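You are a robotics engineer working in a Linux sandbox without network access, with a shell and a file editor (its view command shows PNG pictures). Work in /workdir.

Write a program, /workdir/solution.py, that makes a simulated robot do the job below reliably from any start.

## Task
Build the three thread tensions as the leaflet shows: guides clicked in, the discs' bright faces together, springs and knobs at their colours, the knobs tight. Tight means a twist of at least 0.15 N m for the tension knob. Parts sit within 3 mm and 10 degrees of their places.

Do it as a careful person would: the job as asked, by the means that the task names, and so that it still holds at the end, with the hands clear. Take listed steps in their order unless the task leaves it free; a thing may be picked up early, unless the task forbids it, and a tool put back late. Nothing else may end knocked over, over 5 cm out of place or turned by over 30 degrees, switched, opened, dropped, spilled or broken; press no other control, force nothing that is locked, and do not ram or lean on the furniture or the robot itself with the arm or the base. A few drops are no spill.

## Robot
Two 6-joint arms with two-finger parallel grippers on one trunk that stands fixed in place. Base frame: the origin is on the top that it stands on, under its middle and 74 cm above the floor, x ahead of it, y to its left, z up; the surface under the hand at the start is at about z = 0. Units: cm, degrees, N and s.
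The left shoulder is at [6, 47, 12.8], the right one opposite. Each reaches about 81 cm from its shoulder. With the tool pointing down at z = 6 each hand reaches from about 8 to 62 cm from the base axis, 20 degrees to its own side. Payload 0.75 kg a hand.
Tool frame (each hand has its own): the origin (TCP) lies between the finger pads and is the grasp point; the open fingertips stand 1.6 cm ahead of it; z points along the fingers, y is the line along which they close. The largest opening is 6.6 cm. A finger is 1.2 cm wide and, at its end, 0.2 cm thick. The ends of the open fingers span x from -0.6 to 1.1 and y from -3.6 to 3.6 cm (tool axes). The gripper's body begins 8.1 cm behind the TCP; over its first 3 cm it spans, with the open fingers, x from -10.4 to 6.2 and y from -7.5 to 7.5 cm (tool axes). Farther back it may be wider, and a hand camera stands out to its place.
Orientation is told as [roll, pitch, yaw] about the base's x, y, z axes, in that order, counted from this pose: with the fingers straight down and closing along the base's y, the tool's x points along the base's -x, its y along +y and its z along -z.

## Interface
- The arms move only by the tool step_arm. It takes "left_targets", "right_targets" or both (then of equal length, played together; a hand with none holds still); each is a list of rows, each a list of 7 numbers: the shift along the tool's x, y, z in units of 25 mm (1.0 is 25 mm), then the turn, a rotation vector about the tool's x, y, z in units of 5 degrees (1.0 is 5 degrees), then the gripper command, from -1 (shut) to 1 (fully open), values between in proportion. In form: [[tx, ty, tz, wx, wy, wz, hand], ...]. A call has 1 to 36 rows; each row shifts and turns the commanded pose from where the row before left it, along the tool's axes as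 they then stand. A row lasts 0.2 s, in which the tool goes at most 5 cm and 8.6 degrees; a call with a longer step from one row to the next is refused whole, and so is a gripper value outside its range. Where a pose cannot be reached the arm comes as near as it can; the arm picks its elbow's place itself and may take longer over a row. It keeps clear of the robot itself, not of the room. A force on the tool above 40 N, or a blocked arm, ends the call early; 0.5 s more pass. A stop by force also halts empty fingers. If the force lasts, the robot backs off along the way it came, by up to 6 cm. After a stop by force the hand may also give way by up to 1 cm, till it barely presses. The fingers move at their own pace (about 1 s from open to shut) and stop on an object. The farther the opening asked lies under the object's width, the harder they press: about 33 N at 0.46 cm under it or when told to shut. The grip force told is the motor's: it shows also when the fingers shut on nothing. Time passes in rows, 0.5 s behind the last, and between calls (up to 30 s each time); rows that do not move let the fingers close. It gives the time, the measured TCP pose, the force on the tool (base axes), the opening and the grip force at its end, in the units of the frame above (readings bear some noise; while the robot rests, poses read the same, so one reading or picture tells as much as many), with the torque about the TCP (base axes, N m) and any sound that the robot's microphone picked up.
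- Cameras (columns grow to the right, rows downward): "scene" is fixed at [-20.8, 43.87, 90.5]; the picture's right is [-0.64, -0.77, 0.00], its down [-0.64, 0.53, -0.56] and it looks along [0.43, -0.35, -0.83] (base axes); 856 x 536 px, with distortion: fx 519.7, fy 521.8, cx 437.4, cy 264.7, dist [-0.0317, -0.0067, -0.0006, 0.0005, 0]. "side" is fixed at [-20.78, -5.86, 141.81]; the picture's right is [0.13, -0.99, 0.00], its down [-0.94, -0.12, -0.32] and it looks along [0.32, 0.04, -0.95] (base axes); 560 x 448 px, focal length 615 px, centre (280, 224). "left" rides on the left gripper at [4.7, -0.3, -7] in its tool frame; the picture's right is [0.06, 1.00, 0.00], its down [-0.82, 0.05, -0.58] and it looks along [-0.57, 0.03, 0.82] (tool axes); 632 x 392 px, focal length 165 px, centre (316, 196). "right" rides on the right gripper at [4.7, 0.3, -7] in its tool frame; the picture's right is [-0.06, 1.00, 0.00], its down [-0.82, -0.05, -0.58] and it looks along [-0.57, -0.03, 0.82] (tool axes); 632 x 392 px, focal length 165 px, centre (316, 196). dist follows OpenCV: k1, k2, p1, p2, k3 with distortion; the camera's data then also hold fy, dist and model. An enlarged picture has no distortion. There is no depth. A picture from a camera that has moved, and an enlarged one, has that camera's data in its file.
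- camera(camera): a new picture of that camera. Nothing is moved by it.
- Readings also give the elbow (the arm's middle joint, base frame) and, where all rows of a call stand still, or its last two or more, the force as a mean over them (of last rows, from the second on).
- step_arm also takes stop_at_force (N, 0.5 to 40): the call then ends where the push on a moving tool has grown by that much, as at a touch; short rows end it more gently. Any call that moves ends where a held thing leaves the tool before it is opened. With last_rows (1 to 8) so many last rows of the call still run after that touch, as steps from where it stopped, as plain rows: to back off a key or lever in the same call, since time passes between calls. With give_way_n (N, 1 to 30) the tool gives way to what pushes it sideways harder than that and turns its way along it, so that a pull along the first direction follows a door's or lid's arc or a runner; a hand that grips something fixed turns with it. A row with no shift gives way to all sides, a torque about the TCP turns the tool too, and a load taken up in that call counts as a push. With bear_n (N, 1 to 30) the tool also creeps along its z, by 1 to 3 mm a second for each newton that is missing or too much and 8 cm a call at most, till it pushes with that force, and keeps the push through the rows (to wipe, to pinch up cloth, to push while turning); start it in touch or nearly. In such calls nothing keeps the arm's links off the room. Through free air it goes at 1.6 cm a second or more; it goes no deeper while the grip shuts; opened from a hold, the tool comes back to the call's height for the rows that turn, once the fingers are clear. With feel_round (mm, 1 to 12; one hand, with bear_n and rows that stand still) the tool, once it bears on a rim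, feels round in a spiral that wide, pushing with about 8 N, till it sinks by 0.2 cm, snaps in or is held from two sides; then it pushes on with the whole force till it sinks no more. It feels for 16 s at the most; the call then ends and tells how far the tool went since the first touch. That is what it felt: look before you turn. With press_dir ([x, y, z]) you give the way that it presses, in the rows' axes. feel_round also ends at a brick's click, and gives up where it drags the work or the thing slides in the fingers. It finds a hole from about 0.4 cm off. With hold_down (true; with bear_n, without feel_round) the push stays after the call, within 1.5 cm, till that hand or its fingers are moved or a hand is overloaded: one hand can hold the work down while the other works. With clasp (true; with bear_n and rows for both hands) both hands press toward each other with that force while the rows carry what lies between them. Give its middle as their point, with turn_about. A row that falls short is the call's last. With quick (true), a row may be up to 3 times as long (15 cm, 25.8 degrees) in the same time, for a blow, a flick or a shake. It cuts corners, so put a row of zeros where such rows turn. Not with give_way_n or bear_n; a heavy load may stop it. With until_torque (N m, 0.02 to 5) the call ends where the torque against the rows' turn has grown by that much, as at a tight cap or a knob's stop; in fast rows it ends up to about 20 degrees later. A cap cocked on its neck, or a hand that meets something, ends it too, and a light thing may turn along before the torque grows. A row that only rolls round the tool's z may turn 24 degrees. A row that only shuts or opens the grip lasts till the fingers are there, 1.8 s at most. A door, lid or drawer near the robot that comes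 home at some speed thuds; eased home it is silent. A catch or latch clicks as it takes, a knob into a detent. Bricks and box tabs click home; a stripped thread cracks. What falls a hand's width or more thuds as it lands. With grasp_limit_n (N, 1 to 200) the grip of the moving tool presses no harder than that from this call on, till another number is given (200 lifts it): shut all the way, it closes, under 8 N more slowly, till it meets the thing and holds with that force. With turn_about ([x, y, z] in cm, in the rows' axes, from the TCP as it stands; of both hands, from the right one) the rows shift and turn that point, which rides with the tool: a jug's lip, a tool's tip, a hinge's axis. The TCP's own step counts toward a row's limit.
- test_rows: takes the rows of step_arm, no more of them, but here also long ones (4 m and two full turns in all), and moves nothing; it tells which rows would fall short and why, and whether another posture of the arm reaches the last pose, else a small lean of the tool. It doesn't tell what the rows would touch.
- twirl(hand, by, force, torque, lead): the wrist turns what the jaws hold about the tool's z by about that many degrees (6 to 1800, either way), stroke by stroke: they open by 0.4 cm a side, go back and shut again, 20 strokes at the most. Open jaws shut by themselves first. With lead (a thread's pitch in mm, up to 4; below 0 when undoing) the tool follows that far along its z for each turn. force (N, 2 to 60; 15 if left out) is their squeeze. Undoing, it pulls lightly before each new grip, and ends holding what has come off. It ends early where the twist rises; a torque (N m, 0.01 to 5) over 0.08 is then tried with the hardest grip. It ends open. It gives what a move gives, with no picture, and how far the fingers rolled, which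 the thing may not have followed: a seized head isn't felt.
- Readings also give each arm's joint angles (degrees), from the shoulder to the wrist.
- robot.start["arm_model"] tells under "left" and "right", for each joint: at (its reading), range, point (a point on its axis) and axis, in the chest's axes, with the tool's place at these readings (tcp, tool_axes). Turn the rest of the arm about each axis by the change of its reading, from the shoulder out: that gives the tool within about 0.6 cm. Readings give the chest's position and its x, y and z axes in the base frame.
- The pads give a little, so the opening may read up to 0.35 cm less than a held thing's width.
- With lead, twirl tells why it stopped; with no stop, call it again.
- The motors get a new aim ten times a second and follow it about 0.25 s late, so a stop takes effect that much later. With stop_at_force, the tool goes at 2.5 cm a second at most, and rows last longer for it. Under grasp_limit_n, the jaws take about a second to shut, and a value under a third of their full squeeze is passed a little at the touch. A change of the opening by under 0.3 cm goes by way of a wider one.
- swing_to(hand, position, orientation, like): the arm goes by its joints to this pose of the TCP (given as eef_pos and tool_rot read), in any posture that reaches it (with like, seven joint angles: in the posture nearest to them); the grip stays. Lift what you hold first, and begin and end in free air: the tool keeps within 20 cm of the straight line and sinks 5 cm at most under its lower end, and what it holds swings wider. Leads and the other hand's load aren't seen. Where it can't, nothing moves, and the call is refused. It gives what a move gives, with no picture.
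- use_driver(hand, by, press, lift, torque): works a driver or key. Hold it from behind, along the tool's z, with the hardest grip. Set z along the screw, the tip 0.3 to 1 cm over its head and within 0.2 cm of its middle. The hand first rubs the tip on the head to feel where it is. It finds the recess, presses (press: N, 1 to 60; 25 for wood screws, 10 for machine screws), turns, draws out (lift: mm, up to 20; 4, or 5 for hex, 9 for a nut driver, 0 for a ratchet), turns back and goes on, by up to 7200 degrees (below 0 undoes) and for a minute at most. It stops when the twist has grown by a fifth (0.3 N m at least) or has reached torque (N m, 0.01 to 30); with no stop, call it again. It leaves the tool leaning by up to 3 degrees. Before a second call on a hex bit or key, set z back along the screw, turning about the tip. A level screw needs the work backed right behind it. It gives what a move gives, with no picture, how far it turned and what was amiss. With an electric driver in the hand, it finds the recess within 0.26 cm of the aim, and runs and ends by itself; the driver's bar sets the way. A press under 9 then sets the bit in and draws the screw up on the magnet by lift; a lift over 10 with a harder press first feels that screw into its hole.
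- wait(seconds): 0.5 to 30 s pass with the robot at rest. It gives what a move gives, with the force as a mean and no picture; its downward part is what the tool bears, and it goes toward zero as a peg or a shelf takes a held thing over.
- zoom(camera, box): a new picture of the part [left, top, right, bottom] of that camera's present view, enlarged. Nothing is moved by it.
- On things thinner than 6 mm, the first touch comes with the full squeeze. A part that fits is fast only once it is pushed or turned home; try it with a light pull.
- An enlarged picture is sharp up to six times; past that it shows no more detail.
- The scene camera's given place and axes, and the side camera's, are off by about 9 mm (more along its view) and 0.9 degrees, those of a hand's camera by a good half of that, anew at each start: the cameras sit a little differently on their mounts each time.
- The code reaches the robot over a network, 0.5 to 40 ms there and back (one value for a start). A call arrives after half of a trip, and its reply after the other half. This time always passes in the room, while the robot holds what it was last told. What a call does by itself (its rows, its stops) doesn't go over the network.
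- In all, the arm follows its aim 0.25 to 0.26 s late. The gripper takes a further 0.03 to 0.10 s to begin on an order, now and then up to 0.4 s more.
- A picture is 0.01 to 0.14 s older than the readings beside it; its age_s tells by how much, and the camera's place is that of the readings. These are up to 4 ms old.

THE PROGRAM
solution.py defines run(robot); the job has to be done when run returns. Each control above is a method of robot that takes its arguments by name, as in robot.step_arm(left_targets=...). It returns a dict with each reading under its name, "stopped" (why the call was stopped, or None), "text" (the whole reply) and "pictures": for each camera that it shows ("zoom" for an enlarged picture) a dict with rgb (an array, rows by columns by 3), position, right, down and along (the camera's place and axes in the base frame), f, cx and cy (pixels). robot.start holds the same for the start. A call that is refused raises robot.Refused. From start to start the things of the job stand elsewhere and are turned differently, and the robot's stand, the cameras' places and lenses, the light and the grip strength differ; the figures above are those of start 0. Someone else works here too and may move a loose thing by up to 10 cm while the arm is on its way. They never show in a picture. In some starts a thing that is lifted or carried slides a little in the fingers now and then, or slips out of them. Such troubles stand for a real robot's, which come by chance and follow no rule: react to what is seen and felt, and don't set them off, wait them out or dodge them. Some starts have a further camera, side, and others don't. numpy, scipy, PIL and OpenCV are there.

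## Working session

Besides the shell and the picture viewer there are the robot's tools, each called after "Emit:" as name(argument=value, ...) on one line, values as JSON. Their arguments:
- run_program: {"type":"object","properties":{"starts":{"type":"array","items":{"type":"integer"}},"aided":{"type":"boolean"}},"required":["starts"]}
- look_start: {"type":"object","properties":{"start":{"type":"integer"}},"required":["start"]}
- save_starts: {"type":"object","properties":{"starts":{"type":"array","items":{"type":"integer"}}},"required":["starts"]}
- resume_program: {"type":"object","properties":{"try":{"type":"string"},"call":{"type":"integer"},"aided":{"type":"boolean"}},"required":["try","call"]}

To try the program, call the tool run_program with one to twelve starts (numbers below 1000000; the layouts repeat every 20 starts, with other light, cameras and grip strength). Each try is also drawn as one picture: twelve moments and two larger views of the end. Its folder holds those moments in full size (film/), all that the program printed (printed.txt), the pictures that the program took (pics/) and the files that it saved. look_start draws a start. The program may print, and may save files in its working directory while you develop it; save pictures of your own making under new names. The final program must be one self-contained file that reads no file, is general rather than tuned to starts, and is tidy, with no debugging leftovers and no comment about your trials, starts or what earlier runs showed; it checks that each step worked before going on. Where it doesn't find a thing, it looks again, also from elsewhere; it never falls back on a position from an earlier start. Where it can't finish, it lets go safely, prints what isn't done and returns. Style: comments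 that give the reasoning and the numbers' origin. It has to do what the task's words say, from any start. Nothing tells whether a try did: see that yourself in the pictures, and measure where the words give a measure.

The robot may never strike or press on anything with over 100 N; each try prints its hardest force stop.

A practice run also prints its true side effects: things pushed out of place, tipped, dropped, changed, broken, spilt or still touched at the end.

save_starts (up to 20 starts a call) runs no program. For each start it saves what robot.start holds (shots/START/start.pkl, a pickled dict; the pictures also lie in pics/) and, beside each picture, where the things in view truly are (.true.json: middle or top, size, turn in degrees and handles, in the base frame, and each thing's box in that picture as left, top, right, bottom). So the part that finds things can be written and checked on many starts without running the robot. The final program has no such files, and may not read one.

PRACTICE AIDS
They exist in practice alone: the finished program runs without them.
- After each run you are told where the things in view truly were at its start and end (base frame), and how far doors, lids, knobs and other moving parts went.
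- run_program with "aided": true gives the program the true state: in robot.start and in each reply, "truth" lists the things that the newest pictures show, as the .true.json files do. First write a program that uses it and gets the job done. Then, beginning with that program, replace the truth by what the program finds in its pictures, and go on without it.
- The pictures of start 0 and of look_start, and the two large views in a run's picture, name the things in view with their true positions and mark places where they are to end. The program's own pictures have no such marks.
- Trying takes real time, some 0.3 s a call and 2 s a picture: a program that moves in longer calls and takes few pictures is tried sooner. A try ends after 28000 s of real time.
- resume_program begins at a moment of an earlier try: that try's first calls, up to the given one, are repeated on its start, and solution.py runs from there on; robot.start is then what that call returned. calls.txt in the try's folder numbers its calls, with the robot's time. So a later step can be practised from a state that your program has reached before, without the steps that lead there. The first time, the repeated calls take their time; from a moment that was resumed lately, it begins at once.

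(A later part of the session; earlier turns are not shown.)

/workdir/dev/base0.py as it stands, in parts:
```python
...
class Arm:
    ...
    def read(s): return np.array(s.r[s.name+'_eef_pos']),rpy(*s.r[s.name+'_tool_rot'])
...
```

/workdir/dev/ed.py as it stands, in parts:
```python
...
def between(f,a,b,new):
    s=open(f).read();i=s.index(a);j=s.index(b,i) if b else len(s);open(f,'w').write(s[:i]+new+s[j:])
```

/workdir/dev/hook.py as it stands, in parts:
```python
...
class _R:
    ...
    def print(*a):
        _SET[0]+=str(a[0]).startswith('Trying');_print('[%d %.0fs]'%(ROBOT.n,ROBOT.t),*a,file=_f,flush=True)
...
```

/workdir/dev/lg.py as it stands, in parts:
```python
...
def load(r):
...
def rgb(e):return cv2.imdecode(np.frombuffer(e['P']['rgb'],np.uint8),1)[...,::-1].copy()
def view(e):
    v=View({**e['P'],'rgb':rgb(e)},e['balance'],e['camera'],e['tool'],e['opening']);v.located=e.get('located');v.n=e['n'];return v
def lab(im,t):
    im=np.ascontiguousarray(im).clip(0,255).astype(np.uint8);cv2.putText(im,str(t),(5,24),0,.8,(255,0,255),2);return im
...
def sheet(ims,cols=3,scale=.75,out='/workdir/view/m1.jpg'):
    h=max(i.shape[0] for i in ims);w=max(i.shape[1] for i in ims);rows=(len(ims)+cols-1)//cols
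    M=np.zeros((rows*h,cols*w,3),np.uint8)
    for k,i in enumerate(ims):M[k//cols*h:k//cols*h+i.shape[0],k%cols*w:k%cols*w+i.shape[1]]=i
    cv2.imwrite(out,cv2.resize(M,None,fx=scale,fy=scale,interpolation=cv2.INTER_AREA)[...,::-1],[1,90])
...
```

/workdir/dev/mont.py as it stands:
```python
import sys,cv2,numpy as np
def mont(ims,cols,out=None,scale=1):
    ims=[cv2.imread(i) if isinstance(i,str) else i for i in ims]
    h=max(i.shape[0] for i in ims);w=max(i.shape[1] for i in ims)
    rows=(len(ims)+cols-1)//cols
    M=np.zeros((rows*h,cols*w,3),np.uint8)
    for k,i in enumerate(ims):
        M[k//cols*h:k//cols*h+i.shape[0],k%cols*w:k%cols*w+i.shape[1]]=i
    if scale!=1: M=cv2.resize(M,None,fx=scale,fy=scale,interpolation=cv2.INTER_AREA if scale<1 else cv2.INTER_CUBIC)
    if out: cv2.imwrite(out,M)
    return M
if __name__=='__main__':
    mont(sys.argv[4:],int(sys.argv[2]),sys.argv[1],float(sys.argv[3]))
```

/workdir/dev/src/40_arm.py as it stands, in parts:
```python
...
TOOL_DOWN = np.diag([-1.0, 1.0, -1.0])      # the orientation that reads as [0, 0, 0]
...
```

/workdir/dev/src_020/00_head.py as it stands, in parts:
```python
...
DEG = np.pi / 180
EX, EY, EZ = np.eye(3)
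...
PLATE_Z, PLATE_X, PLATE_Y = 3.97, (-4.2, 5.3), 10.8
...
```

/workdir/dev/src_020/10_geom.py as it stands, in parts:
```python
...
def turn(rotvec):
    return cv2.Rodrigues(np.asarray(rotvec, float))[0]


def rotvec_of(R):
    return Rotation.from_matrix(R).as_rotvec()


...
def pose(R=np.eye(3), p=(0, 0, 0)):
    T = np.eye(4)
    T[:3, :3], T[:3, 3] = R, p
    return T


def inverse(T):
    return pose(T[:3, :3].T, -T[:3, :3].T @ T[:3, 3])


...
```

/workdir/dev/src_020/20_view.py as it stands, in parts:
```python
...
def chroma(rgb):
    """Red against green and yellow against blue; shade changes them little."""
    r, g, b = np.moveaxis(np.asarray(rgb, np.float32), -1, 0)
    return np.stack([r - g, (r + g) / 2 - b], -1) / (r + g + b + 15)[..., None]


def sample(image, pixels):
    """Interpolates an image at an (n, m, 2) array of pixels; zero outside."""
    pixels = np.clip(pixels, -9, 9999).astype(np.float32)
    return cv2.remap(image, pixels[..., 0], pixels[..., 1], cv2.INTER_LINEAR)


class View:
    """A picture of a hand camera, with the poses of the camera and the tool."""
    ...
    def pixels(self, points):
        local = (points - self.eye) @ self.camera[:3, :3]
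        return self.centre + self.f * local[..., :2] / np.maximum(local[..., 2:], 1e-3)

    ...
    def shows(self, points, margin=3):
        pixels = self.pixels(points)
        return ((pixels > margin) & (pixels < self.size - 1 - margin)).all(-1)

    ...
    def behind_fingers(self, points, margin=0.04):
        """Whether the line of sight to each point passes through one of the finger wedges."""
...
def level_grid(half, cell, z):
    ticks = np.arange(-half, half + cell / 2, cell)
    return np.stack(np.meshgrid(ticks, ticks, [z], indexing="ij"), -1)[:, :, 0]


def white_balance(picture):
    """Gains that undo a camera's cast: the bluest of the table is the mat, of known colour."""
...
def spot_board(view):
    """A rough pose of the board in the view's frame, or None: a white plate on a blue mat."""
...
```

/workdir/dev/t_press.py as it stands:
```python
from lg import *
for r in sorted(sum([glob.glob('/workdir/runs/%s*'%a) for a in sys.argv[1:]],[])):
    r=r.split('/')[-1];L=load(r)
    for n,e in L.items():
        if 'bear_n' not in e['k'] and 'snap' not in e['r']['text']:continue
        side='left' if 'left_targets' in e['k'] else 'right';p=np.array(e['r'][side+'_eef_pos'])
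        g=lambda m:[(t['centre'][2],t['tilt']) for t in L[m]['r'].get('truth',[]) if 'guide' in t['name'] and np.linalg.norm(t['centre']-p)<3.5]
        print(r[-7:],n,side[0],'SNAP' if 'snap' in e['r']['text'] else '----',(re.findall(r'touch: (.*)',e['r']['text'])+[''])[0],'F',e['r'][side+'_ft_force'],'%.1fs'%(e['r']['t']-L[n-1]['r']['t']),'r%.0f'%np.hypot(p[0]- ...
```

```bash
cd /workdir; cat dev/src/60_skills.py
```

```text
# ============================================================================ the hand's skills
class Worker(Arm):
    """An arm that finds its way round the bench, and takes, carries and builds in parts."""

    def __init__(self, robot, side, bench):
        super().__init__(robot, side)
        self.bench, self.sign = bench, 1 if side == "left" else -1
        self.held = self.hold = None        # the kind in the fingers, and its pose in the tool
        self.parked, self.chance = False, np.random.default_rng(0)

    def down_at(self, x, y, z):
        """The tool pointing down at a place in the base frame; y counts toward its own side."""
        return self.calibration.base @ pose(TOOL_DOWN, (x, self.sign * y, z))

    def play(self, rows, **options):
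        done = super().play(rows, **options)
        self.bench.fast |= self.held is GUIDE and "snap" in self.reply["text"]
        if self.held and self.opening < 0.6 * width(self.held, self.hold):
            kind, self.held = self.held, None
            self.bench.lost_at[kind.name] = self.tool[:3, 3]
            raise Setback(f"the {kind} slipped out of the fingers")
        return done

    # ------------------------------------------------------------------ getting about
    def get_ready(self):
        """Goes to its own side, clear of the board, and learns where its camera sits."""
        self.go(self.down_at(24, 47, 26), pace=3)
        self.parked = True
        for opening in (2, FULL_OPENING):
            self.set_grip(opening)
            self.look_at_fingers()

    def find_board(self):
        self.parked = False
        for x, y in ((21, 8), (21, 18), (20, -2), (23, 12)):
            self.go(self.down_at(x, y, 33), pace=3)
            picture = self.robot.camera(camera=self.side)["pictures"][self.side]
            self.balance = white_balance(picture)
            board = spot_board(self.view_of(picture))
            if board is None:
                continue
            before = copy.copy(self.calibration)
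            self.calibration.base = inverse(board)
            self.look()
            if self.look(PLATE_Z * EZ, 2).located:
                break
            self.calibration = before
        else:
            raise Setback(f"the {self.side} hand cannot find the board")
        # Pictures from other postures tell the joints' offsets from the board's place.
        for y, yaw in ((7, 0), (20, 80)):
            self.bench.robot = robot_pillars(self.calibration.base)
            self.gaze(np.array([2.0, self.sign * y, PLATE_Z]), 19, -self.sign * yaw * DEG)
            self.look()

    def park(self):
        if not self.parked:
            self.travel(self.down_at(24, 47, 26))
            self.parked = True

    def arc(self, start, end, opening, attempts):
        """Joint readings, row by row, along an arc that clears everything; None if none is found."""
        points, wanted = hand_points(max(self.opening, opening or 0))
        if self.held:
            points = np.vstack([points, placed(self.hold, self.held.corners)])
            wanted = np.r_[wanted, np.zeros(len(self.held.corners))]
        pillars, (lowest, highest) = self.bench.pillars(), self.chain.limits.T
        levers = np.array([55, 55, 40, 25, 28, 30])     # cm that the hand moves per radian

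        def curve(bends, count):
            t = np.linspace(0, 1, count)[:, None]
            t = t / 2 + (1 - np.cos(np.pi * t)) / 4     # slow at both ends
            return (start + (end - start) * t * t * (3 - 2 * t)
                    + 3 * t * (1 - t) * (bends[0] * (1 - t) + bends[1] * t))

        # Leaning the shoulder back lifts the hand; if no lift does, ever wider arcs are tried.
        for attempt in range(attempts):
            bends = attempt // 8 * self.chance.normal(size=(2, 6)) * DEG * (3, 2, 4, 0, 2, 8)
            bends[:, 1] -= attempt % 8 * 5 * DEG
            length = np.linalg.norm(np.diff(curve(bends, 20), axis=0) * levers, axis=1).sum()
            path = curve(bends, int(length / 1.5) + 5)
            if ((path[1:] < lowest) | (path[1:] > highest)).any():
                continue
            tools = np.array([self.calibration.forward(q)[0] for q in path])
            room = clearance(tools, (points, wanted), pillars).min(0)
            # Under way the hand strays by up to a cm; near the ends it is slow and exact.
            needed = np.min([room[i] - 0.25 + 0.15 * apart(tools[:, :3, 3], tools[i, :3, 3])
                             for i in (0, -1)], 0)
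            if (room > np.minimum(needed, 1.5)).all():
                return curve(bends, int(length / 2.8) + 5)[1:]
        return None

    def travel(self, goal, opening=None):
        """Goes to a pose by the joints; the fingers take a new opening once they have room."""
        end = self.joints_for(goal)
        end = end if end is None else solve_joints(self.calibration.forward, goal, end)
        if end is None:
            raise Setback("a pose is out of the arm's reach")
        legs = [self.arc(self.q, end, opening, 32)]
        if legs[0] is None:     # between the pole and the leaflet the wrist has no room to roll
            aside = self.joints_for(self.down_at(19, 24, 16))[:5]
            stops = [self.q, np.r_[aside, self.q[5]], np.r_[aside, end[5]], end]
            legs = [self.arc(a, b, opening, 120) for a, b in zip(stops, stops[1:])]
        if any(leg is None for leg in legs):
            raise Setback("there is no clear way for the hand")
        path = np.vstack(legs)
        if opening not in (None, self.grip):
            tools = [self.calibration.forward(q)[0] for q in [self.q, *path[:-1]]]
            sweep = hand_points(*np.linspace(self.opening, opening, 6))
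            room = clearance(tools, sweep, self.bench.pillars()).min(0)
            first = np.argmax(room >= min(0.5, room.max()))
            if first:
                self.follow(path[:first])
            self.grip, path = opening, path[first:]
        self.follow(path)

    def gaze(self, point, distance, yaw=None, unlike=()):
        """Brings the camera to look at a point, if need be from another side than before."""
        hand, pillars, options = hand_points(FULL_OPENING), self.bench.pillars(), []
        slant = (8 if distance > 22 else 20) * DEG      # far views must pass above the fingers
        ahead = self.calibration.mount[:3, 3] + distance * (turn(-slant * EY) @ EZ)
        for angle, lean in itertools.product(np.arange(-180, 180, 15) * DEG, (12, -5, 30, 45)):
            R = turn(angle * EZ) @ turn(-lean * DEG * EY) @ TOOL_DOWN
            tool = pose(R, point - R @ ahead)
            q = self.joints_for(tool)
            if q is None or clearance(tool, hand, pillars).min() < 1.5:
                continue
            sight = placed(tool, self.calibration.mount[:3, 3]) - point
            cost = abs(q - self.q).sum() / 2 if yaw is None else abs(wrapped(angle - yaw))
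            cost += abs(lean - 12) / 15 + 3 * hidden(point, sight, pillars)
            cost += sum(8 * max(0, 0.6 - angle_between(sight, view.eye - point)) for view in unlike)
            options.append((cost, tool))
        if not options:
            raise Setback("the camera cannot get near enough")
        best = min(options, key=lambda option: option[0])[1]
        self.travel(best, None if self.held else FULL_OPENING)

    def look_at_plate(self):
        """A wide look from over the plate; False if the hand had to go and find it anew."""
        view = self.snap()
        seen = near = plate_pose(view, PLATE)
        if near is None:
            self.gaze(placed(PLATE, PLATE_Z * EZ), 32, 0)
            view = self.snap()
            seen = plate_pose(view, spot_board(view))
        if seen is None:
            raise Setback("the plate is not to be seen")
        self.bench.note_plate(seen)
        self.calibration.see_board(view, self.q)
        return near is not None

    # ------------------------------------------------------------------ loose parts
    def survey(self, point, yaw=None):
        point = point * (1, 1, 0) + MAT_Z * EZ
        self.gaze(point, 26, yaw)
        self.bench.take_in(self.look(point, 2.5))

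    def inspect(self, part):
        """Measures a part from two sides; None if it is not there."""
        bench, views = self.bench, []
        for _ in range(2):
            self.gaze(part.place, 18, unlike=views)
            self.look()
            views.append(self.look(part.place, 4))
        bench.loose.remove(part)
        taken = [other.place for other in bench.loose + bench.built]
        seen = search(views, part.kind, [part.place], 1.5, taken)
        print('inspected', part.kind, part.place, part.likeness, seen.place, seen.likeness)  # DEV
        if seen.credible:
            bench.loose.append(seen)
            return seen
        bench.mirages.append(part.place)
        if not 0 < part.likeness < 0.75:        # it was there, so it has been moved
            bench.lost_at[part.kind.name] = part.place
        return None

    def side_step(self, tool, opening):
        """Where the hand must come down for a grip: right by its foot the arm won't sink."""
        q = self.joints_for(tool)
        if q is None or self.foot_room(q, opening).min() > 0.7:
            return np.zeros(3)
        way = unit(np.cross(tool[:3, 1], EZ))
        return 1.5 * way * np.sign(way @ (tool[:3, 3] - self.shoulder))

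    def take_hold(self, part, tool):
        """Looks at a part once more from just above and grips it; tells if it is held as meant."""
        kind = part.kind
        expected = width(kind, inverse(tool) @ part.pose)
        aside = self.side_step(tool, expected + SPARE)
        self.travel(shifted(tool, aside + HOVER * EZ), expected + SPARE)
        self.look()
        view = self.look(part.place, 3)
        T = fit_pose([view], kind, part.pose, (0.3, 0.3, 0.02, 0.01, 0.01, 0.1), (0.35, 0.2, 0.12, 0.07))
        print('hover', kind, gap(part.pose, T) / U, likeness([view], kind, T, True))  # DEV
        if not Part(kind, T, likeness([view], kind, T, any_colour=True) + 0.08).credible:
            part.likeness = 0
            raise Setback(f"the {kind} does not lie as it did")
        tool = T @ inverse(part.pose) @ tool
        if not self.settle(shifted(tool, aside + min(HOVER, kind.half + 1) * EZ), 0.15):
            part.likeness = 0
            raise Setback(f"the hand does not get down to the {kind}")
        if aside.any():
            self.go(shifted(tool, aside), pace=0.6, learn=False)
        aim = tool
        for _ in range(4):
            self.go(aim, pace=0.6, learn=False)
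            miss = gap(self.tool, tool)[:3]
            if abs(miss).max() < 0.11:
                break
            aim = shifted(aim, np.clip(miss / 2, -0.1, 0.1))
        print('at grip', gap(tool, self.tool) / U)  # DEV
        # A spring is open wire, so it is squeezed no harder than it needs.
        self.set_grip(0, grasp_limit_n=15 if kind.name == "spring" else 200)
        print('gripped', self.opening, expected, gap(tool, self.tool) / U)  # DEV
        if abs(self.opening - expected + 0.08) > 0.25:
            part.likeness = 0
            self.set_grip(expected + SPARE)
            raise Setback(f"the fingers missed the {kind}")
        # The pads have centred the part and turned it square to them.
        hold = min((inverse(self.tool) @ other for other in kind.alike(T)), key=lambda H: H[2, 2])
        across = hold[:3, np.argmax(abs(hold[1, :2]))] if kind is GUIDE else EY - hold[1, 2] * hold[:3, 2]
        R = swing(across * np.sign(across[1]), EY) @ hold[:3, :3]
        self.held, self.hold = kind, pose(R, hold[:3, 3] * (1, 0, 1))
        return np.linalg.norm(miss) < 0.4

    def measure_hold(self):
        """Looks how the part sits in the fingers now; it may have slid or swung."""
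        view = self.look(placed(self.tool, self.hold[:3, 3]), 4)
        axes = both(view.tool[:3, :3])

        def fit(step, spread):
            T = fit_pose([view], self.held, view.tool @ nudged(self.hold, np.array(step)),
                         axes @ np.diag(np.square(spread)) @ axes.T)
            return likeness([view], self.held, T, any_colour=True), inverse(view.tool) @ T

        merit, hold = fit(np.zeros(6), (0.06, 0.02, 0.02, 0.005, 0.01, 0.01))
        print('hold', self.hold[:3, 3], gap(self.hold, hold) / U, merit)  # DEV
        slid = max((fit((x, 0, z, 0, swung * DEG, 0), (0.2, 0.02, 0.2, 0.01, 0.15, 0.01))
                    for x in (-0.3, 0, 0.3) for z in (0, 0.3) for swung in (-25, 0, 25)),
                   key=lambda fitted: fitted[0])
        print('slid', gap(self.hold, slid[1]) / U, slid[0])  # DEV
        if slid[0] > merit + 0.08 and self.held is not GUIDE:   # edge on, a guide shows too little
            merit, hold = slid
        change, self.hold = gap(self.hold, hold), hold
        return np.linalg.norm(change[3:])

    def let_go(self, rise):
        self.held = None
        self.set_grip(self.opening + SPARE)
        self.go(raised(self.tool, rise), pace=1.0)

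    def set_down(self, spots, tilts):
        """Sets the held part down on a free spot and looks how it came to rest."""
        kind = self.held
        for tilt, spot in itertools.product(tilts, spots):
            for _, T, tool in rest_stances(self, self.bench, kind, self.hold, spot, tilt)[:1]:
                self.travel(raised(tool, 2))
                self.look()
                if self.measure_hold() < 20 * DEG:
                    tool = T @ inverse(self.hold)
                self.settle(raised(tool, 0.5), 0.3)
                self.go(raised(tool, -0.05), pace=0.2, learn=False)
                print('set down', gap(tool, self.tool) / U)  # DEV
                self.let_go(HOVER)
                self.bench.loose.append(Part(kind, T, 0))
                self.survey(spot)
                return
        raise Setback(f"there is no free spot for the {kind}")

    # ------------------------------------------------------------------ building in
    def height_over(self, T):
        """How far the held part is above a pose."""
        return (self.tool @ self.hold)[2, 3] - T[2, 3]

    def bring_over(self, target):
        """Carries the held part to just above its post or slot.

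        Returns the pose that it is to end in, turned as suits the hand.
        """
        for _ in range(3):
            options = build_stances(self, self.bench, self.held, self.hold, target)
            if not options:
                break
            if self.held.name == "knob":
                options.sort(key=lambda way: -self.free_turn(way[2], self.joints_for(way[2]), 1))
            end = options[0][1]
            spin = inverse(target) @ end
            self.travel(raised(end, entry_height(self.held, end) + 1.2) @ inverse(self.hold))
            if self.look_at_plate() and self.measure_hold() < 5 * DEG:
                return target @ spin
        raise Setback(f"the {self.held} sits askew in the fingers")

    def enter(self, end):
        """Feels the held part into the mouth of its slot or onto its post; tells if it is in.

        The push is only half a cm, some 4 N: more would swing a disc out of the fingers.
        """
        # A guide sticks in its slot's chamfer; the others must pass that of the post.
        depth = 0.1 if self.held is GUIDE else 0.3
        mouth = raised(end, entry_height(self.held, end))
        aim = mouth @ inverse(self.hold)
        if not self.settle(raised(aim, 0.3), 0.06):
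            raise Setback(f"something is in the way of the {self.held}")
        push = raised(aim, -0.55)
        for radius in (0, 0.12, 0.18, 0.25):
            ring = [shifted(push, step) for step in circle(radius, 0, 6) if radius]
            self.go(*ring, push, pace=0.3 + 4 * radius, learn=False)
            print('enter', self.height_over(mouth), gap(aim, self.tool) / U)  # DEV
            if self.height_over(mouth) < -depth:
                return True
            if self.height_over(mouth) < -0.1:      # the chamfer has it and will centre it
                push = raised(push, -0.12)
            else:
                push = shifted(push, gap(self.tool, aim)[:3] * (0.7, 0.7, 0))
        return False

    def build_in(self, target):
        for _ in range(2 if self.held is GUIDE else 3):
            end = self.bring_over(target)
            # A guide may have slid unseen; the press feels for the slot by itself.
            if (self.enter(end) or self.held is GUIDE) and self.bring_home(end):
                return
            self.go(raised(self.tool, entry_height(self.held, end) + 1.2 - self.height_over(end)),
                    pace=0.6, learn=False)
        raise Setback(f"the {self.held} does not go in")

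    def bring_home(self, end):
        """Takes a part that is in the mouth the rest of the way, and lets go if it gets there."""
        rise = max(entry_height(self.held, end) + 2, 4.5)       # the tips end above the posts
        skill = {"guide": self.click_in, "knob": self.screw_down}.get(self.held.name, self.slide_down)
        try:
            home = skill(end)
        except Setback:         # the part may be fast by now, and lifting it would lift the plate
            self.let_go(rise)
            raise
        if home:
            self.let_go(rise)
        return home

    def slide_down(self, end):
        """The part is let go a little above its place, before the fingertips meet the stack."""
        for height in (0.25, 0.1, 0):
            self.go(raised(end, height) @ inverse(self.hold), pace=0.4, learn=False)
            print('lowered', self.height_over(end), gap(end @ inverse(self.hold), self.tool) / U)  # DEV
            if self.height_over(end) < 0.5:
                break
        return self.height_over(end) < 1.0

    def click_in(self, end):
        """Presses a guide down; tells if it is in its slot.  Only a snap counts as clicked in."""
        if not self.bench.fast:
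            down = self.tool[:3, :3].T @ -EZ
            self.play([np.zeros(6)] * 6, bear_n=20, feel_round=3, press_dir=down.tolist())
        print('pressed', self.height_over(end), self.bench.fast)  # DEV
        return self.bench.fast or self.height_over(end) < 0.7

    def free_turn(self, tool, q, way):
        """How far the wrist can roll from a pose: in one call, and with room left to tighten."""
        most = np.clip(140 * DEG - way * self.chain.rolled(q), 0.01, 261 * DEG)
        angles = np.arange(0, most, 10 * DEG)
        tools = [tool @ pose(turn(way * angle * EZ)) for angle in angles]
        room = clearance(tools, hand_points(FULL_OPENING), self.bench.robot)[1]
        return angles[np.cumprod(room >= min(0, room[0])).sum() - 1]

    def twist(self):
        return abs(np.array(self.reply[self.side + "_moment"]) @ self.read[:3, 2])

    def stroke(self, middle):
        """Turns the held knob about its post as far as the wrist goes; tells if it is tight."""
        R = (self.tool @ self.hold)[:3, :3]
        R, arc = swing(R[:, 2], EZ) @ R, self.free_turn(self.tool, self.q, 1)
        goals = [pose(turn(-angle * EZ) @ R, middle) @ inverse(self.hold)
                 for angle in np.linspace(0, arc, int(arc / 0.138) + 2)[1:]]
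        goals = list(itertools.takewhile(lambda goal: self.joints_for(goal) is not None, goals))
        if not goals or self.go(*goals, learn=False, until_torque=0.15):
            return False
        # The wrist's friction reads as up to 0.15 N m, so 0.4 is well over the 0.15 asked for.
        for _ in range(15):
            print('tighten', self.q[5] / DEG, self.twist(), self.opening)  # DEV
            if self.twist() >= 0.4 or self.chain.rolled(self.q) > 166 * DEG:
                break
            self.roll(4 * DEG)
        return self.twist() >= 0.36

    def regrip(self, middle):
        """Opens the fingers round a knob, rolls the wrist back and grips it square."""
        kind, self.held = self.held, None
        self.set_grip(2 * kind.radius + 1.7)
        self.hold = pose(TOOL_DOWN, PAD - (0.08, 0, 0.1))

        def square():
            R = swing(self.tool[:3, 2], -EZ) @ self.tool[:3, :3]
            return pose(R, middle - R @ self.hold[:3, 3])

        if self.adrift or (abs(gap(self.tool, square())) > np.repeat([0.25, 2 * DEG], 3)).any():
            self.go(square(), learn=False)
        self.roll(-self.free_turn(self.tool, self.q, -1))
        self.settle(square(), 0.12)
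        self.set_grip(0)
        self.held = kind

    def screw_down(self, end):
        # The knob rests 0.42 below the post's top, and its thread has a pitch of 0.1.
        height = min(entry_height(self.held, end) - 0.42, self.height_over(end) + 0.1)
        for count in range(20):
            start = self.chain.rolled(self.q)
            tight = self.stroke(end[:3, 3] + (height - (0.05 if count else 0.4)) * EZ)
            print('stroke', count, (self.chain.rolled(self.q) - start) / DEG, self.height_over(end), self.twist(), self.opening)  # DEV
            if tight:
                self.bench.fast = True
                return True
            height = max(0, height - 0.1 * (self.chain.rolled(self.q) - start) / (2 * np.pi))
            self.regrip(end[:3, 3] + height * EZ)
        raise Setback(f"the {self.held} does not get tight")

    def seen_at(self, kind, target):
        """The part as a picture shows it in its slot or on its post, at any height, or None."""
        views = []
        for _ in range(2):
            self.gaze(target[:3, 3], 17, unlike=views)
            self.look_at_plate()
            views, parts = [self.look(target[:3, 3], 4)], []
            for height in np.arange(0, entry_height(kind, target) - 0.1, 0.2):
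                T = fit_pose(views, kind, raised(target, height),
                             (0.04, 0.04, 0.08, 0.01, 0.01, 0.02), (0.12, 0.07))
                parts.append(Part(kind, T, likeness(views, kind, T)))
            print('built?', kind, np.array([p.likeness for p in parts[::-1]]))  # DEV
            # A mirroring guide shows about half of its outline, an empty place a quarter of it.
            least = 0.36
            if kind is BRIGHT_DISC:         # it must fit clearly better than the bare boss does
                T = fit_pose(views, BOSS, raised(target, -target[2, 3]),
                             (0.04, 0.04, 0.01, 1e-3, 1e-3, 1e-3), (0.07,))
                least = max(0.48, 0.13 + likeness(views, BOSS, T))
            if max(part.likeness for part in parts) > least:
                return max(parts, key=lambda part: part.likeness + 0.08 * (part is parts[0]))
        return None
```

```bash
cd /workdir; for i in $(seq 100 111); do echo "== $i"; grep -h "Trying\|Giving\|built\.\|plate moved\|real time" runs/021_start$i/log.txt; done; cat runs/021_start104/calls.txt | cut -c1-200; cat dev/lg.py; python3 dev/t_press.py 021
```

```text
== 100
[689 1479s] The three tensions are built.
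[689 1479s] real time 4414 cpu 82
== 101
[54 132s] plate moved [ 0.07  0.13 -0.    0.    0.    0.24]
[72 162s] plate moved [-0.1  -0.08 -0.    0.    0.   -0.27]
[662 1349s] The three tensions are built.
[662 1349s] real time 3965 cpu 69
== 102
[677 1344s] plate moved [-0.15  0.01 -0.   -0.    0.   -0.53]
[679 1351s] The three tensions are built.
[679 1351s] real time 4047 cpu 63
== 103
[708 1434s] The three tensions are built.
[708 1434s] real time 4316 cpu 66
== 104
[16 20s] Giving up: the way leads out of the arm's reach.
[17 28s] real time 38 cpu 1
== 105
[630 1340s] The three tensions are built.
[630 1340s] real time 3841 cpu 67
== 106
[706 1391s] The three tensions are built.
[706 1391s] real time 4189 cpu 71
== 107
[606 1205s] Trying again: the red knob does not lie as it did.
[694 1428s] The three tensions are built.
[694 1428s] real time 3972 cpu 71
== 108
[124 253s] plate moved [-0.12  0.02 -0.   -0.   -0.    0.79]
[137 281s] plate moved [ 0.1   0.01 -0.    0.    0.   -0.76]
[650 1306s] The three tensions are built.
[650 1306s] real time 3799 cpu 66
== 109
[699 1442s] The three tensions are built.
[699 1442s] real time 4188 cpu 71
== 110
[690 1418s] The three tensions are built.
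[690 1418s] real time 4037 cpu 72
== 111
[450 797s] Trying again: the yellow knob does not lie as it did.
[730 1478s] The three tensions are built.
[730 1478s] real time 4154 cpu 85
1 0.8 s swing_to
2 5.0 s step_arm
3 6.3 s step_arm
4 6.3 s zoom
5 7.7 s step_arm
6 7.7 s zoom
7 8.5 s swing_to
8 11.3 s step_arm
9 12.6 s step_arm
10 12.6 s zoom
11 14.0 s step_arm
12 14.0 s zoom
13 18.0 s step_arm
14 18.0 s camera
15 20.2 s step_arm
16 20.2 s camera
17 28.0 s step_arm
import glob,pickle,sys,os
sys.path.insert(0,'/workdir/dev')
exec(''.join(open(f).read() for f in sorted(glob.glob('/workdir/dev/src/*.py'))))
from mont import mont
np.set_printoptions(precision=2,suppress=True,linewidth=200)
U=np.array([1,1,1,DEG,DEG,DEG])
def rundir(r): return sorted(glob.glob('/workdir/runs/%s*'%r),key=len)[0]
def load(r):
    L={}
    for f in sorted(glob.glob(rundir(r)+'/log*.pkl')):
        for e in pickle.load(open(f,'rb')):L[e['n']]=e
    for side in('left','right'):
        E=[e for e in L.values() if e['name']=='camera' and e.get('side')==side]
        b=white_balance({'rgb':rgb(E[0])}) if E else np.ones(3)
        for e in L.values():
            if e.get('side')==side:e['balance']=b
    return L
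def rgb(e):return cv2.imdecode(np.frombuffer(e['P']['rgb'],np.uint8),1)[...,::-1].copy()
def view(e):
    v=View({**e['P'],'rgb':rgb(e)},e['balance'],e['camera'],e['tool'],e['opening']);v.located=e.get('located');v.n=e['n'];return v
def lab(im,t):
    im=np.ascontiguousarray(im).clip(0,255).astype(np.uint8);cv2.putText(im,str(t),(5,24),0,.8,(255,0,255),2);return im
def dots(im,px,c=(255,0,255),r=1):
    for p in np.reshape(px,(-1,2)):
        if np.isfinite(p).all() and abs(p).max()<5000:cv2.circle(im,(int(round(p[0]*16)),int(round(p[1]*16))),int(r*16),c,-1,cv2.LINE_AA,4)
    return im
def sheet(ims,cols=3,scale=.75,out='/workdir/view/m1.jpg'):
    h=max(i.shape[0] for i in ims);w=max(i.shape[1] for i in ims);rows=(len(ims)+cols-1)//cols
    M=np.zeros((rows*h,cols*w,3),np.uint8)
    for k,i in enumerate(ims):M[k//cols*h:k//cols*h+i.shape[0],k%cols*w:k%cols*w+i.shape[1]]=i
    cv2.imwrite(out,cv2.resize(M,None,fx=scale,fy=scale,interpolation=cv2.INTER_AREA)[...,::-1],[1,90])
def draw(v,kind,T,im=None,c=(255,0,255)):
    im=np.ascontiguousarray(v.rgb.clip(0,255).astype(np.uint8)) if im is None else im
    return dots(im,v.pixels(placed(T,outline(v,kind,T)[0])),c,.7)
def crop(im,p,h,s=1):
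    return cv2.resize(cv2.getRectSubPix(im,(2*h,2*h),tuple(float(round(x))+.5 for x in p)),None,fx=s,fy=s,interpolation=cv2.INTER_CUBIC)
def pics(L,args):
    N=[n for n in L if 'P' in L[n]];out=[]
    for a in args:
        a=str(a)
        if '-' in a:lo,hi=map(int,a.split('-'));out+=[n for n in N if lo<=n<=hi]
        else:out.append(min(N,key=lambda n:abs(n-int(a))))
    return out
if __name__=='__main__':
    L=load(sys.argv[1]);sheet([lab(rgb(L[n]),n) for n in pics(L,sys.argv[4:])],int(sys.argv[2]),float(sys.argv[3]))

import re
def lines(r,pat):
    out=[]
    for l in open(rundir(r)+'/log.txt'):
        m=re.match(r'\[(\d+) (\d+)s\] (.*)',l)
        if m and re.search(pat,m[3]):out.append((int(m[1]),m[3]))
    return out
def nums(s):return np.array([float(x) for x in re.findall(r'-?\d+\.\d*(?:e-?\d+)?',s)])
tart100 112 l SNAP [0.01, 0.02, -0.08] F [0.2, 0.2, 0.4] 2.1s r35 [(5.2, 1)] [(4.5, 0)] [(4.5, 0)]
tart100 146 r SNAP [0.01, -0.01, -0.09] F [4.1, 10.7, 6.0] 3.1s r61 [(5.0, 1)] [(4.5, 0)] [(4.5, 0)]
tart100 178 r SNAP [-0.01, -0.02, -0.08] F [-0.4, -0.1, -0.6] 2.3s r54 [] [] []
tart101 67 r SNAP [-0.05, -0.04, -0.66] F [-1.5, -1.4, -2.6] 4.4s r54 [(5.2, 1)] [(4.5, 1)] [(4.5, 0)]
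tart101 97 r SNAP [-0.03, -0.02, -0.08] F [0.8, 1.5, 0.6] 2.1s r48 [(5.1, 0)] [(4.5, 0)] [(4.5, 0)]
tart101 122 r SNAP [-0.01, -0.02, -0.08] F [-0.4, -0.8, -0.7] 1.9s r43 [] [] []
tart102 67 r ---- [0.0, 0.27, -0.64] F [3.3, 3.8, 4.8] 6.6s r57 [(5.2, 1)] [(4.6, 9)] [(4.6, 0)]
tart102 83 l SNAP [-0.01, 0.04, -0.08] F [-0.9, 1.4, -1.2] 1.9s r52 [(4.6, 1)] [(4.5, 0)] [(4.5, 0)]
tart102 113 r SNAP [-0.03, 0.01, -0.09] F [4.6, 7.2, 3.5] 3.0s r52 [] [] []
tart102 138 r SNAP [0.0, -0.04, -0.63] F [-3.4, -3.6, -2.1] 2.6s r46 [(5.1, 0)] [(4.5, 0)] [(4.5, 0)]
tart103 71 l SNAP [-0.02, 0.01, -0.08] F [1.7, -2.2, 0.8] 2.1s r46 [(4.9, 0)] [(4.5, 0)] [(4.5, 0)]
tart103 107 r SNAP [-0.02, 0.0, -0.1] F [0.0, -0.2, -0.2] 3.2s r52 [(5.1, 1)] [(4.5, 0)] [(4.5, 0)]
tart103 135 r SNAP  F [-1.2, -1.4, 2.5] 1.5s r47 [] [] []
tart105 70 r SNAP [-0.03, -0.06, -0.64] F [-1.0, -0.7, -1.9] 2.5s r48 [(5.1, 0)] [(4.5, 0)] [(4.5, 0)]
tart105 99 r SNAP [-0.02, -0.03, -0.08] F [-0.6, -3.0, -2.6] 2.1s r42 [(5.1, 1)] [(4.5, 0)] [(4.5, 0)]
tart105 130 r SNAP [-0.05, -0.05, -0.67] F [-2.2, -2.6, 1.5] 4.4s r35 [] [] []
tart106 69 r ---- [-0.04, 0.23, -0.77] F [-0.1, -2.3, 2.9] 6.5s r57 [(5.3, 1)] [(4.6, 10)] [(4.6, 0)]
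tart106 87 l SNAP [-0.01, 0.01, -0.08] F [1.5, -4.7, 1.7] 1.9s r44 [(4.6, 0)] [(4.5, 0)] [(4.5, 0)]
tart106 125 r SNAP [0.0, 0.03, -0.25] F [2.1, 5.6, 0.6] 3.0s r51 [] [] []
tart106 153 r SNAP [-0.02, -0.02, -0.09] F [-0.6, -1.1, -2.8] 2.2s r44 [(5.1, 0)] [(4.5, 0)] [(4.5, 0)]
tart107 66 r ---- [-0.06, 0.2, -0.72] F [-2.2, -6.4, -1.4] 5.1s r63 [(5.2, 0)] [(4.6, 6)] [(4.6, 0)]
tart107 82 l SNAP [0.01, 0.02, -0.08] F [2.3, -2.6, 2.6] 1.8s r39 [(4.6, 0)] [(4.5, 0)] [(4.5, 0)]
tart107 112 r SNAP [-0.01, 0.08, -0.33] F [2.4, 4.5, 1.6] 3.1s r56 [(4.9, 0)] [(4.5, 0)] [(4.5, 0)]
tart107 143 r SNAP [-0.01, 0.02, -0.17] F [-2.9, -3.1, -2.8] 2.9s r50 [] [] []
tart108 60 r SNAP [-0.02, 0.06, -0.14] F [-5.3, -9.5, -4.7] 3.2s r58 [(5.0, 1)] [(4.5, 0)] [(4.5, 0)]
tart108 91 r SNAP [-0.03, 0.05, -0.72] F [-0.4, 0.3, -1.4] 2.5s r52 [(5.1, 1)] [(4.5, 0)] [(4.5, 0)]
tart108 119 r SNAP [-0.01, -0.04, -0.08] F [-0.2, -0.9, 0.2] 1.9s r47 [] [] []
tart109 70 r SNAP [-0.04, -0.03, -0.64] F [-0.3, -4.4, -2.2] 2.9s r56 [(5.2, 1)] [(4.5, 1)] [(4.5, 0)]
tart109 101 r SNAP [-0.04, 0.0, -0.71] F [0.3, 0.4, -0.3] 3.7s r50 [(5.2, 0)] [(4.5, 2)] [(4.5, 0)]
tart109 126 r SNAP [-0.03, -0.03, -0.08] F [-2.3, -1.8, -3.5] 1.9s r43 [] [] []
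tart110 66 l SNAP [-0.01, 0.01, -0.08] F [0.1, -0.8, 0.0] 2.0s r38 [(4.9, 1)] [(4.5, 0)] [(4.5, 0)]
tart110 96 l SNAP [0.01, 0.09, -0.69] F [-1.7, 2.0, -3.1] 4.4s r44 [(5.2, 1)] [(4.5, 0)] [(4.5, 0)]
tart110 126 r SNAP [-0.01, -0.04, -0.08] F [-1.6, -2.7, 0.0] 1.9s r55 [] [] []
tart111 65 r SNAP [0.08, -0.09, -0.83] F [-3.2, -9.2, -4.1] 7.0s r60 [(5.3, 1)] [(4.5, 3)] [(4.5, 0)]
tart111 94 r SNAP [-0.02, -0.01, -0.64] F [-0.7, -0.3, -0.2] 3.1s r53 [] [] []
tart111 151 l SNAP [0.0, 0.12, -0.74] F [-0.5, 1.7, -1.7] 8.4s r50 [(5.2, 1)] [(4.5, 2)] [(4.5, 0)]
```

```bash
cd /workdir; cat > /tmp/a.py <<'E'
import sys;sys.path.insert(0,'/workdir/dev')
from lg import *
L=load('021_start104')
for n in (13,15,17):
    r=L[n]['r'];print(n,{k:v for k,v in r.items() if k.startswith('left') and ('pos' in k or 'rot' in k or 'joint' in k)})
ims=[]
for n in (14,16):
    e=L[n];im=rgb(e);b=white_balance({'rgb':im});print(b)
    ims+= [lab(im,n),lab(im*b,'bal')]
sheet(ims,2,1)
E
python3 /tmp/a.py
```

```text
13 {'left_eef_pos': [21.08, 7.68, 32.28], 'left_tool_rot': [1.3, 0.7, 0.4], 'left_joint angles': [68.9, 19.6, 0.0, 44.4, 0.3, 117.5, 69.4], "left joints allow a turn about the tool's z of": [240.0, -100.0]}
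15 {'left_eef_pos': [21.11, 17.9, 32.8], 'left_tool_rot': [-0.2, -0.3, -0.2], 'left_joint angles': [62.7, -3.2, 0.0, 74.4, -0.2, 108.5, 62.4], "left joints allow a turn about the tool's z of": [230.0, -110.0]}
17 {'left_eef_pos': [24.03, 47.11, 25.74], 'left_tool_rot': [0.0, 0.5, -0.2], 'left_joint angles': [-0.3, -33.3, 0.0, 114.5, 0.0, 99.3, -0.5], "left joints allow a turn about the tool's z of": [170.0, -170.0]}
[0.91 1.01 1.09]
[0.91 1.01 1.09]
```

View /workdir/view/m1.jpg

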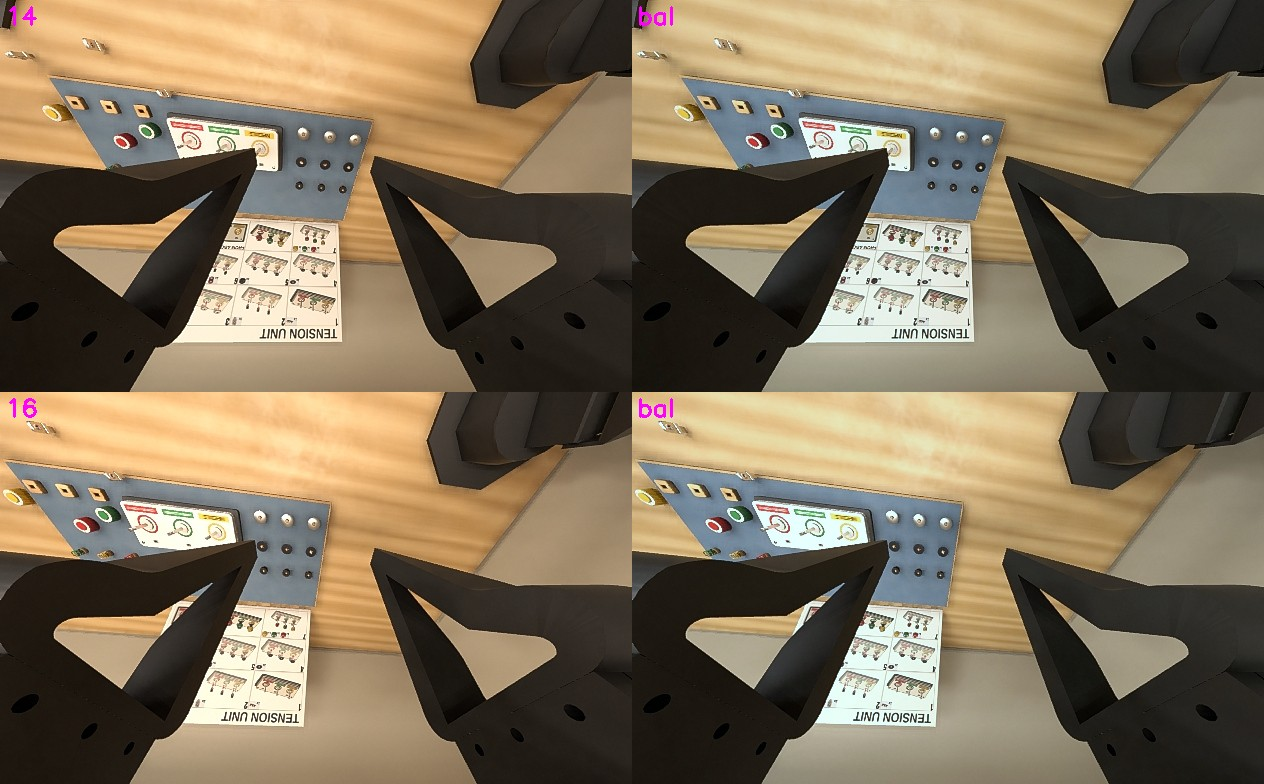

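```bash
cd /workdir; cp -r dev/src dev/src_021; cat > /tmp/e.py <<'E'
import sys;sys.path.insert(0,'/workdir/dev')
from ed import *
print(open('/workdir/dev/ed.py').read())
E
python3 /tmp/e.py; cat dev/t_spot.py
```

```text
import os
os.chdir('/workdir/dev/src')
def sub(f,a,b,n=1):
    s=open(f).read();assert s.count(a)>=1,(f,a);open(f,'w').write(s.replace(a,b,n))
def between(f,a,b,new):
    s=open(f).read();i=s.index(a);j=s.index(b,i) if b else len(s);open(f,'w').write(s[:i]+new+s[j:])

from lg import *
import json
class Rb:pass
for s in range(20):
    r=Rb();r.start=pickle.load(open(f'/workdir/shots/{s}/start.pkl','rb'))
    th=json.load(open(f'/workdir/shots/{s}/pics/000_scene.true.json'))['things']
    sp=[t['centre'] for t in th if t['name']=='tension spring'];o=np.array(max(sp,key=lambda c:c[1]))[:2]+(-9.3,16)
    out=[]
    for side in('left','right'):
        A=Arm(r,side);v=View(A.picture,A.tool@A.calibration.mount,A.tool,6.6);B=spot_board(v)
        c=np.array([[x,y,4] for x in PLATE_X for y in(-11,0,11)])+np.r_[o,0];vis=(v.shows(c)&(v.pixels(c)[:,1]<170)).sum()
        if B is None:out.append(f'{side} vis{vis} none');continue
        A.calibration.base=inverse(B);v=View(A.picture,A.tool@A.calibration.mount,A.tool,6.6);ok=A.calibration.see_board(v,A.q);B2=inverse(A.calibration.base)
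        out.append(f'{side} vis{vis} {spot_board.best:.2f} {B[:2,3]-o} {rotvec_of(B[:3,:3])[2]/DEG:.0f} {ok} {B2[:2,3]-o}')
    print(s,o,*out)
```

```bash
cd /workdir; diff -rq dev/src dev/src_021; cat > /tmp/e.py <<'E'
import sys;sys.path.insert(0,'/workdir/dev')
from ed import *
between('20_view.py','def spot_board(view):',None,'''def spot_board(view):
    """A rough pose of the board in the view's frame, or None: a white plate on a blue mat."""
    grid = level_grid(60, 0.5, PLATE_Z) + view.eye * (1, 1, 0)
    plan = sample(cv2.GaussianBlur(view.rgb, (0, 0), 0.7), view.pixels(grid))
    seen = view.shows(grid) & ~view.behind_fingers(grid, 0.1)
    blue = seen & (chroma(plan)[..., 1] < -0.035) & (plan.max(2) > 50)
    if not blue.any():
        return None
    light = seen & (plan.max(2) > 1.1 * np.median(plan[blue][:, 2])) & ~blue
    white = light * np.where(chroma(plan)[..., 1] < 0.08, 1, 0.5)       # its print counts half

    def share(image, region):
        """How much of what is seen of the region the image fills; 60% of it should be seen."""
        filled, visible = (cv2.matchTemplate(np.float32(layer), np.float32(region / region.sum()),
                                             cv2.TM_CCORR) for layer in (image, seen))
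        return filled / np.maximum(visible, 0.6)

    patch = level_grid(15, 0.5, 0)
    best, found = 1.55, None                # 2 is a perfect match; the plate gets about 1.85
    for yaw in np.arange(-88, 90, 4) * DEG:                     # its print faces the robot
        x, y, _ = np.moveaxis(patch @ turn(yaw * EZ), -1, 0)
        outside = np.max([PLATE_X[0] - x, x - PLATE_X[1], abs(y) - PLATE_Y], 0)
        match = share(blue, (outside > 1.5) & (outside < 3)) + share(white, outside < 0)
        i, j = np.unravel_index(match.argmax(), match.shape)
        spot_board.best = max(match[i, j], spot_board.best if yaw > -87 * DEG else 0)  # DEV
        if match[i, j] > best:
            middle = grid[i + len(patch) // 2, j + len(patch) // 2]
            best, found = match[i, j], pose(turn(yaw * EZ), middle * (1, 1, 0))
    return found


''')
E
python3 /tmp/e.py
cat > dev/t_spot.py <<'E'
from lg import *
from multiprocessing import Pool
def one(d):
    try:
        L={e['n']:e for e in pickle.load(open(d+'/log00.pkl','rb'))};S=pickle.load(open(d+'/start.pkl','rb'))
    except Exception: return ''
    if 'truth' not in S or S['t']>1:return ''
    th=S['truth'];th=th['things'] if isinstance(th,dict) else th
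    sp=[t['centre'] for t in th if t['name']=='tension spring'];o=np.array(max(sp,key=lambda c:c[1]))[:2]+(-9.3,16)
    out=[]
    for n,e in L.items():
        if e['name']=='camera' and 'camera' not in e and n<60:
            side=e['k']['camera'];P={**e['P'],'rgb':rgb(e)}
            # mount from the last finger look of that side
            m=[f for k,f in L.items() if k<13 and f.get('side')==side and 'P' in f][-1]
            mount=inverse(m['tool'])@m['camera']
            r=L[n-1]['r'];R=Rotation.from_euler('xyz',r[side+'_tool_rot'],degrees=True).as_matrix();T=pose(R@TOOL_DOWN,r[side+'_eef_pos'])
            v=View(P,white_balance(P),T@mount,T,6.6);B=spot_board(v)
            out.append('%s %.2f %s'%(side[0],spot_board.best,'NONE' if B is None else '%s %.0f'%((B[:2,3]-o).round(0),rotvec_of(B[:3,:3])[2]/DEG)))
    return '%s %s %s'%(d[14:],o.round(0),' | '.join(out))
with Pool(6) as p:
    for s in p.map(one,[d for a in sys.argv[1:] for d in sorted(glob.glob('/workdir/runs/%s*'%a))]):
        if s:print(s)
E
cd dev; python3 t_spot.py 021 013 012 011 016
```

```text
021_start100 [20. 10.] l 1.92 [ 2. -1.] 0 | r 1.91 [ 1. -0.] -4
021_start101 [25. -4.] l 1.90 [0. 2.] -4 | r 1.91 [ 0. -1.] 0
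021_start102 [30. -4.] l 1.91 [-1.  1.] 0 | r 1.93 [0. 0.] -4
021_start103 [25.  0.] l 1.88 [ 0. -0.] 4 | r 1.89 [-1. -0.] 0
021_start104 [ 30. -10.] l 1.88 [-1. -0.] -4 | l 1.85 [-2.  0.] -4
021_start105 [ 20. -10.] l 1.82 [2. 3.] 4 | r 1.93 [-1. -2.] 0
021_start106 [20.  0.] l 1.91 [1. 3.] 4 | r 1.95 [ 1. -1.] 0
021_start107 [20.  6.] l 1.97 [-1. -1.] 0 | r 1.87 [ 3. -1.] 0
021_start108 [25.  0.] l 1.95 [-0. -1.] 0 | r 1.91 [-2. -1.] 0
021_start109 [15.  0.] l 1.98 [-1. -1.] 0 | r 1.87 [ 2. -1.] 0
021_start110 [25. 10.] l 1.96 [ 0. -1.] 0 | r 1.87 [-2. -3.] 0
021_start111 [15.  6.] l 1.89 [2. 1.] 0 | r 1.92 [-2. -1.] 0
013_start11 [15.  6.] l 1.89 [2. 1.] 0 | r 1.96 [-2. -1.] 0
013_start33 [15.  6.] l 1.91 [ 0. -3.] 0 | r 1.88 [ 2. -1.] -4
013_start40 [20. 10.] l 1.93 [ 2. -1.] 0 | r 1.90 [ 2. -1.] -4
013_start42 [30. -4.] l 1.87 [-2.  1.] 0 | r 1.90 [1. 0.] -4
013_start44 [ 30. -10.] l 1.83 [-1.  1.] -4 | r 1.88 [-1. -0.] 0
013_start45 [ 20. -10.] l 1.80 [2. 3.] 4 | r 1.93 [-1. -2.] 0
013_start46 [20.  0.] l 1.91 [-0.  2.] 4 | r 1.91 [ 1. -1.] 0
013_start49 [15.  0.] l 1.98 [-1. -2.] 0 | r 1.89 [ 1. -1.] 0
013_start56 [30.  6.] l 1.92 [0. 1.] 0 | r 1.95 [-1. -0.] 0
013_start58 [25. -4.] l 1.95 [-2. -0.] 0 | r 1.91 [ 1. -1.] 0
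013_start59 [15.  6.] l 1.91 [1. 1.] 0 | r 1.88 [ 0. -0.] 0
013_start63 [25.  0.] l 1.91 [ 0. -0.] 4 | r 1.96 [-1. -0.] 0
012_start1 [25. -4.] l 1.86 [0. 2.] -4 | r 1.91 [ 0. -1.] 0
012_start11 [15.  6.] l 1.90 [2. 1.] 0 | r 1.95 [-2. -1.] 0
012_start12 [15. -4.] l 1.85 [1. 2.] 0 | r 1.96 [-1. -0.] 0
012_start15 [15.  0.] l 1.94 [-1.  0.] 0 | r 1.93 [0. 0.] 0
012_start3 [25.  0.] l 1.91 [0. 0.] 4 | r 1.94 [-1. -0.] 0
012_start9 [15.  0.] l 1.97 [-1. -2.] 0 | r 1.90 [ 2. -0.] 0
011_start1 [25. -4.] l 1.86 [0. 2.] -4 | r 1.93 [ 0. -2.] 0
011_start10 [25. 10.] l 1.94 [ 1. -1.] 0 | r 1.86 [-1. -2.] 0
011_start18 [25. -4.] l 1.93 [-2. -0.] 0 | r 1.89 [ 1. -1.] 0
011_start7 [20.  6.] l 1.94 [-1. -2.] 0 | r 1.89 [ 3. -1.] -4
016_start45 [ 20. -10.] 
```

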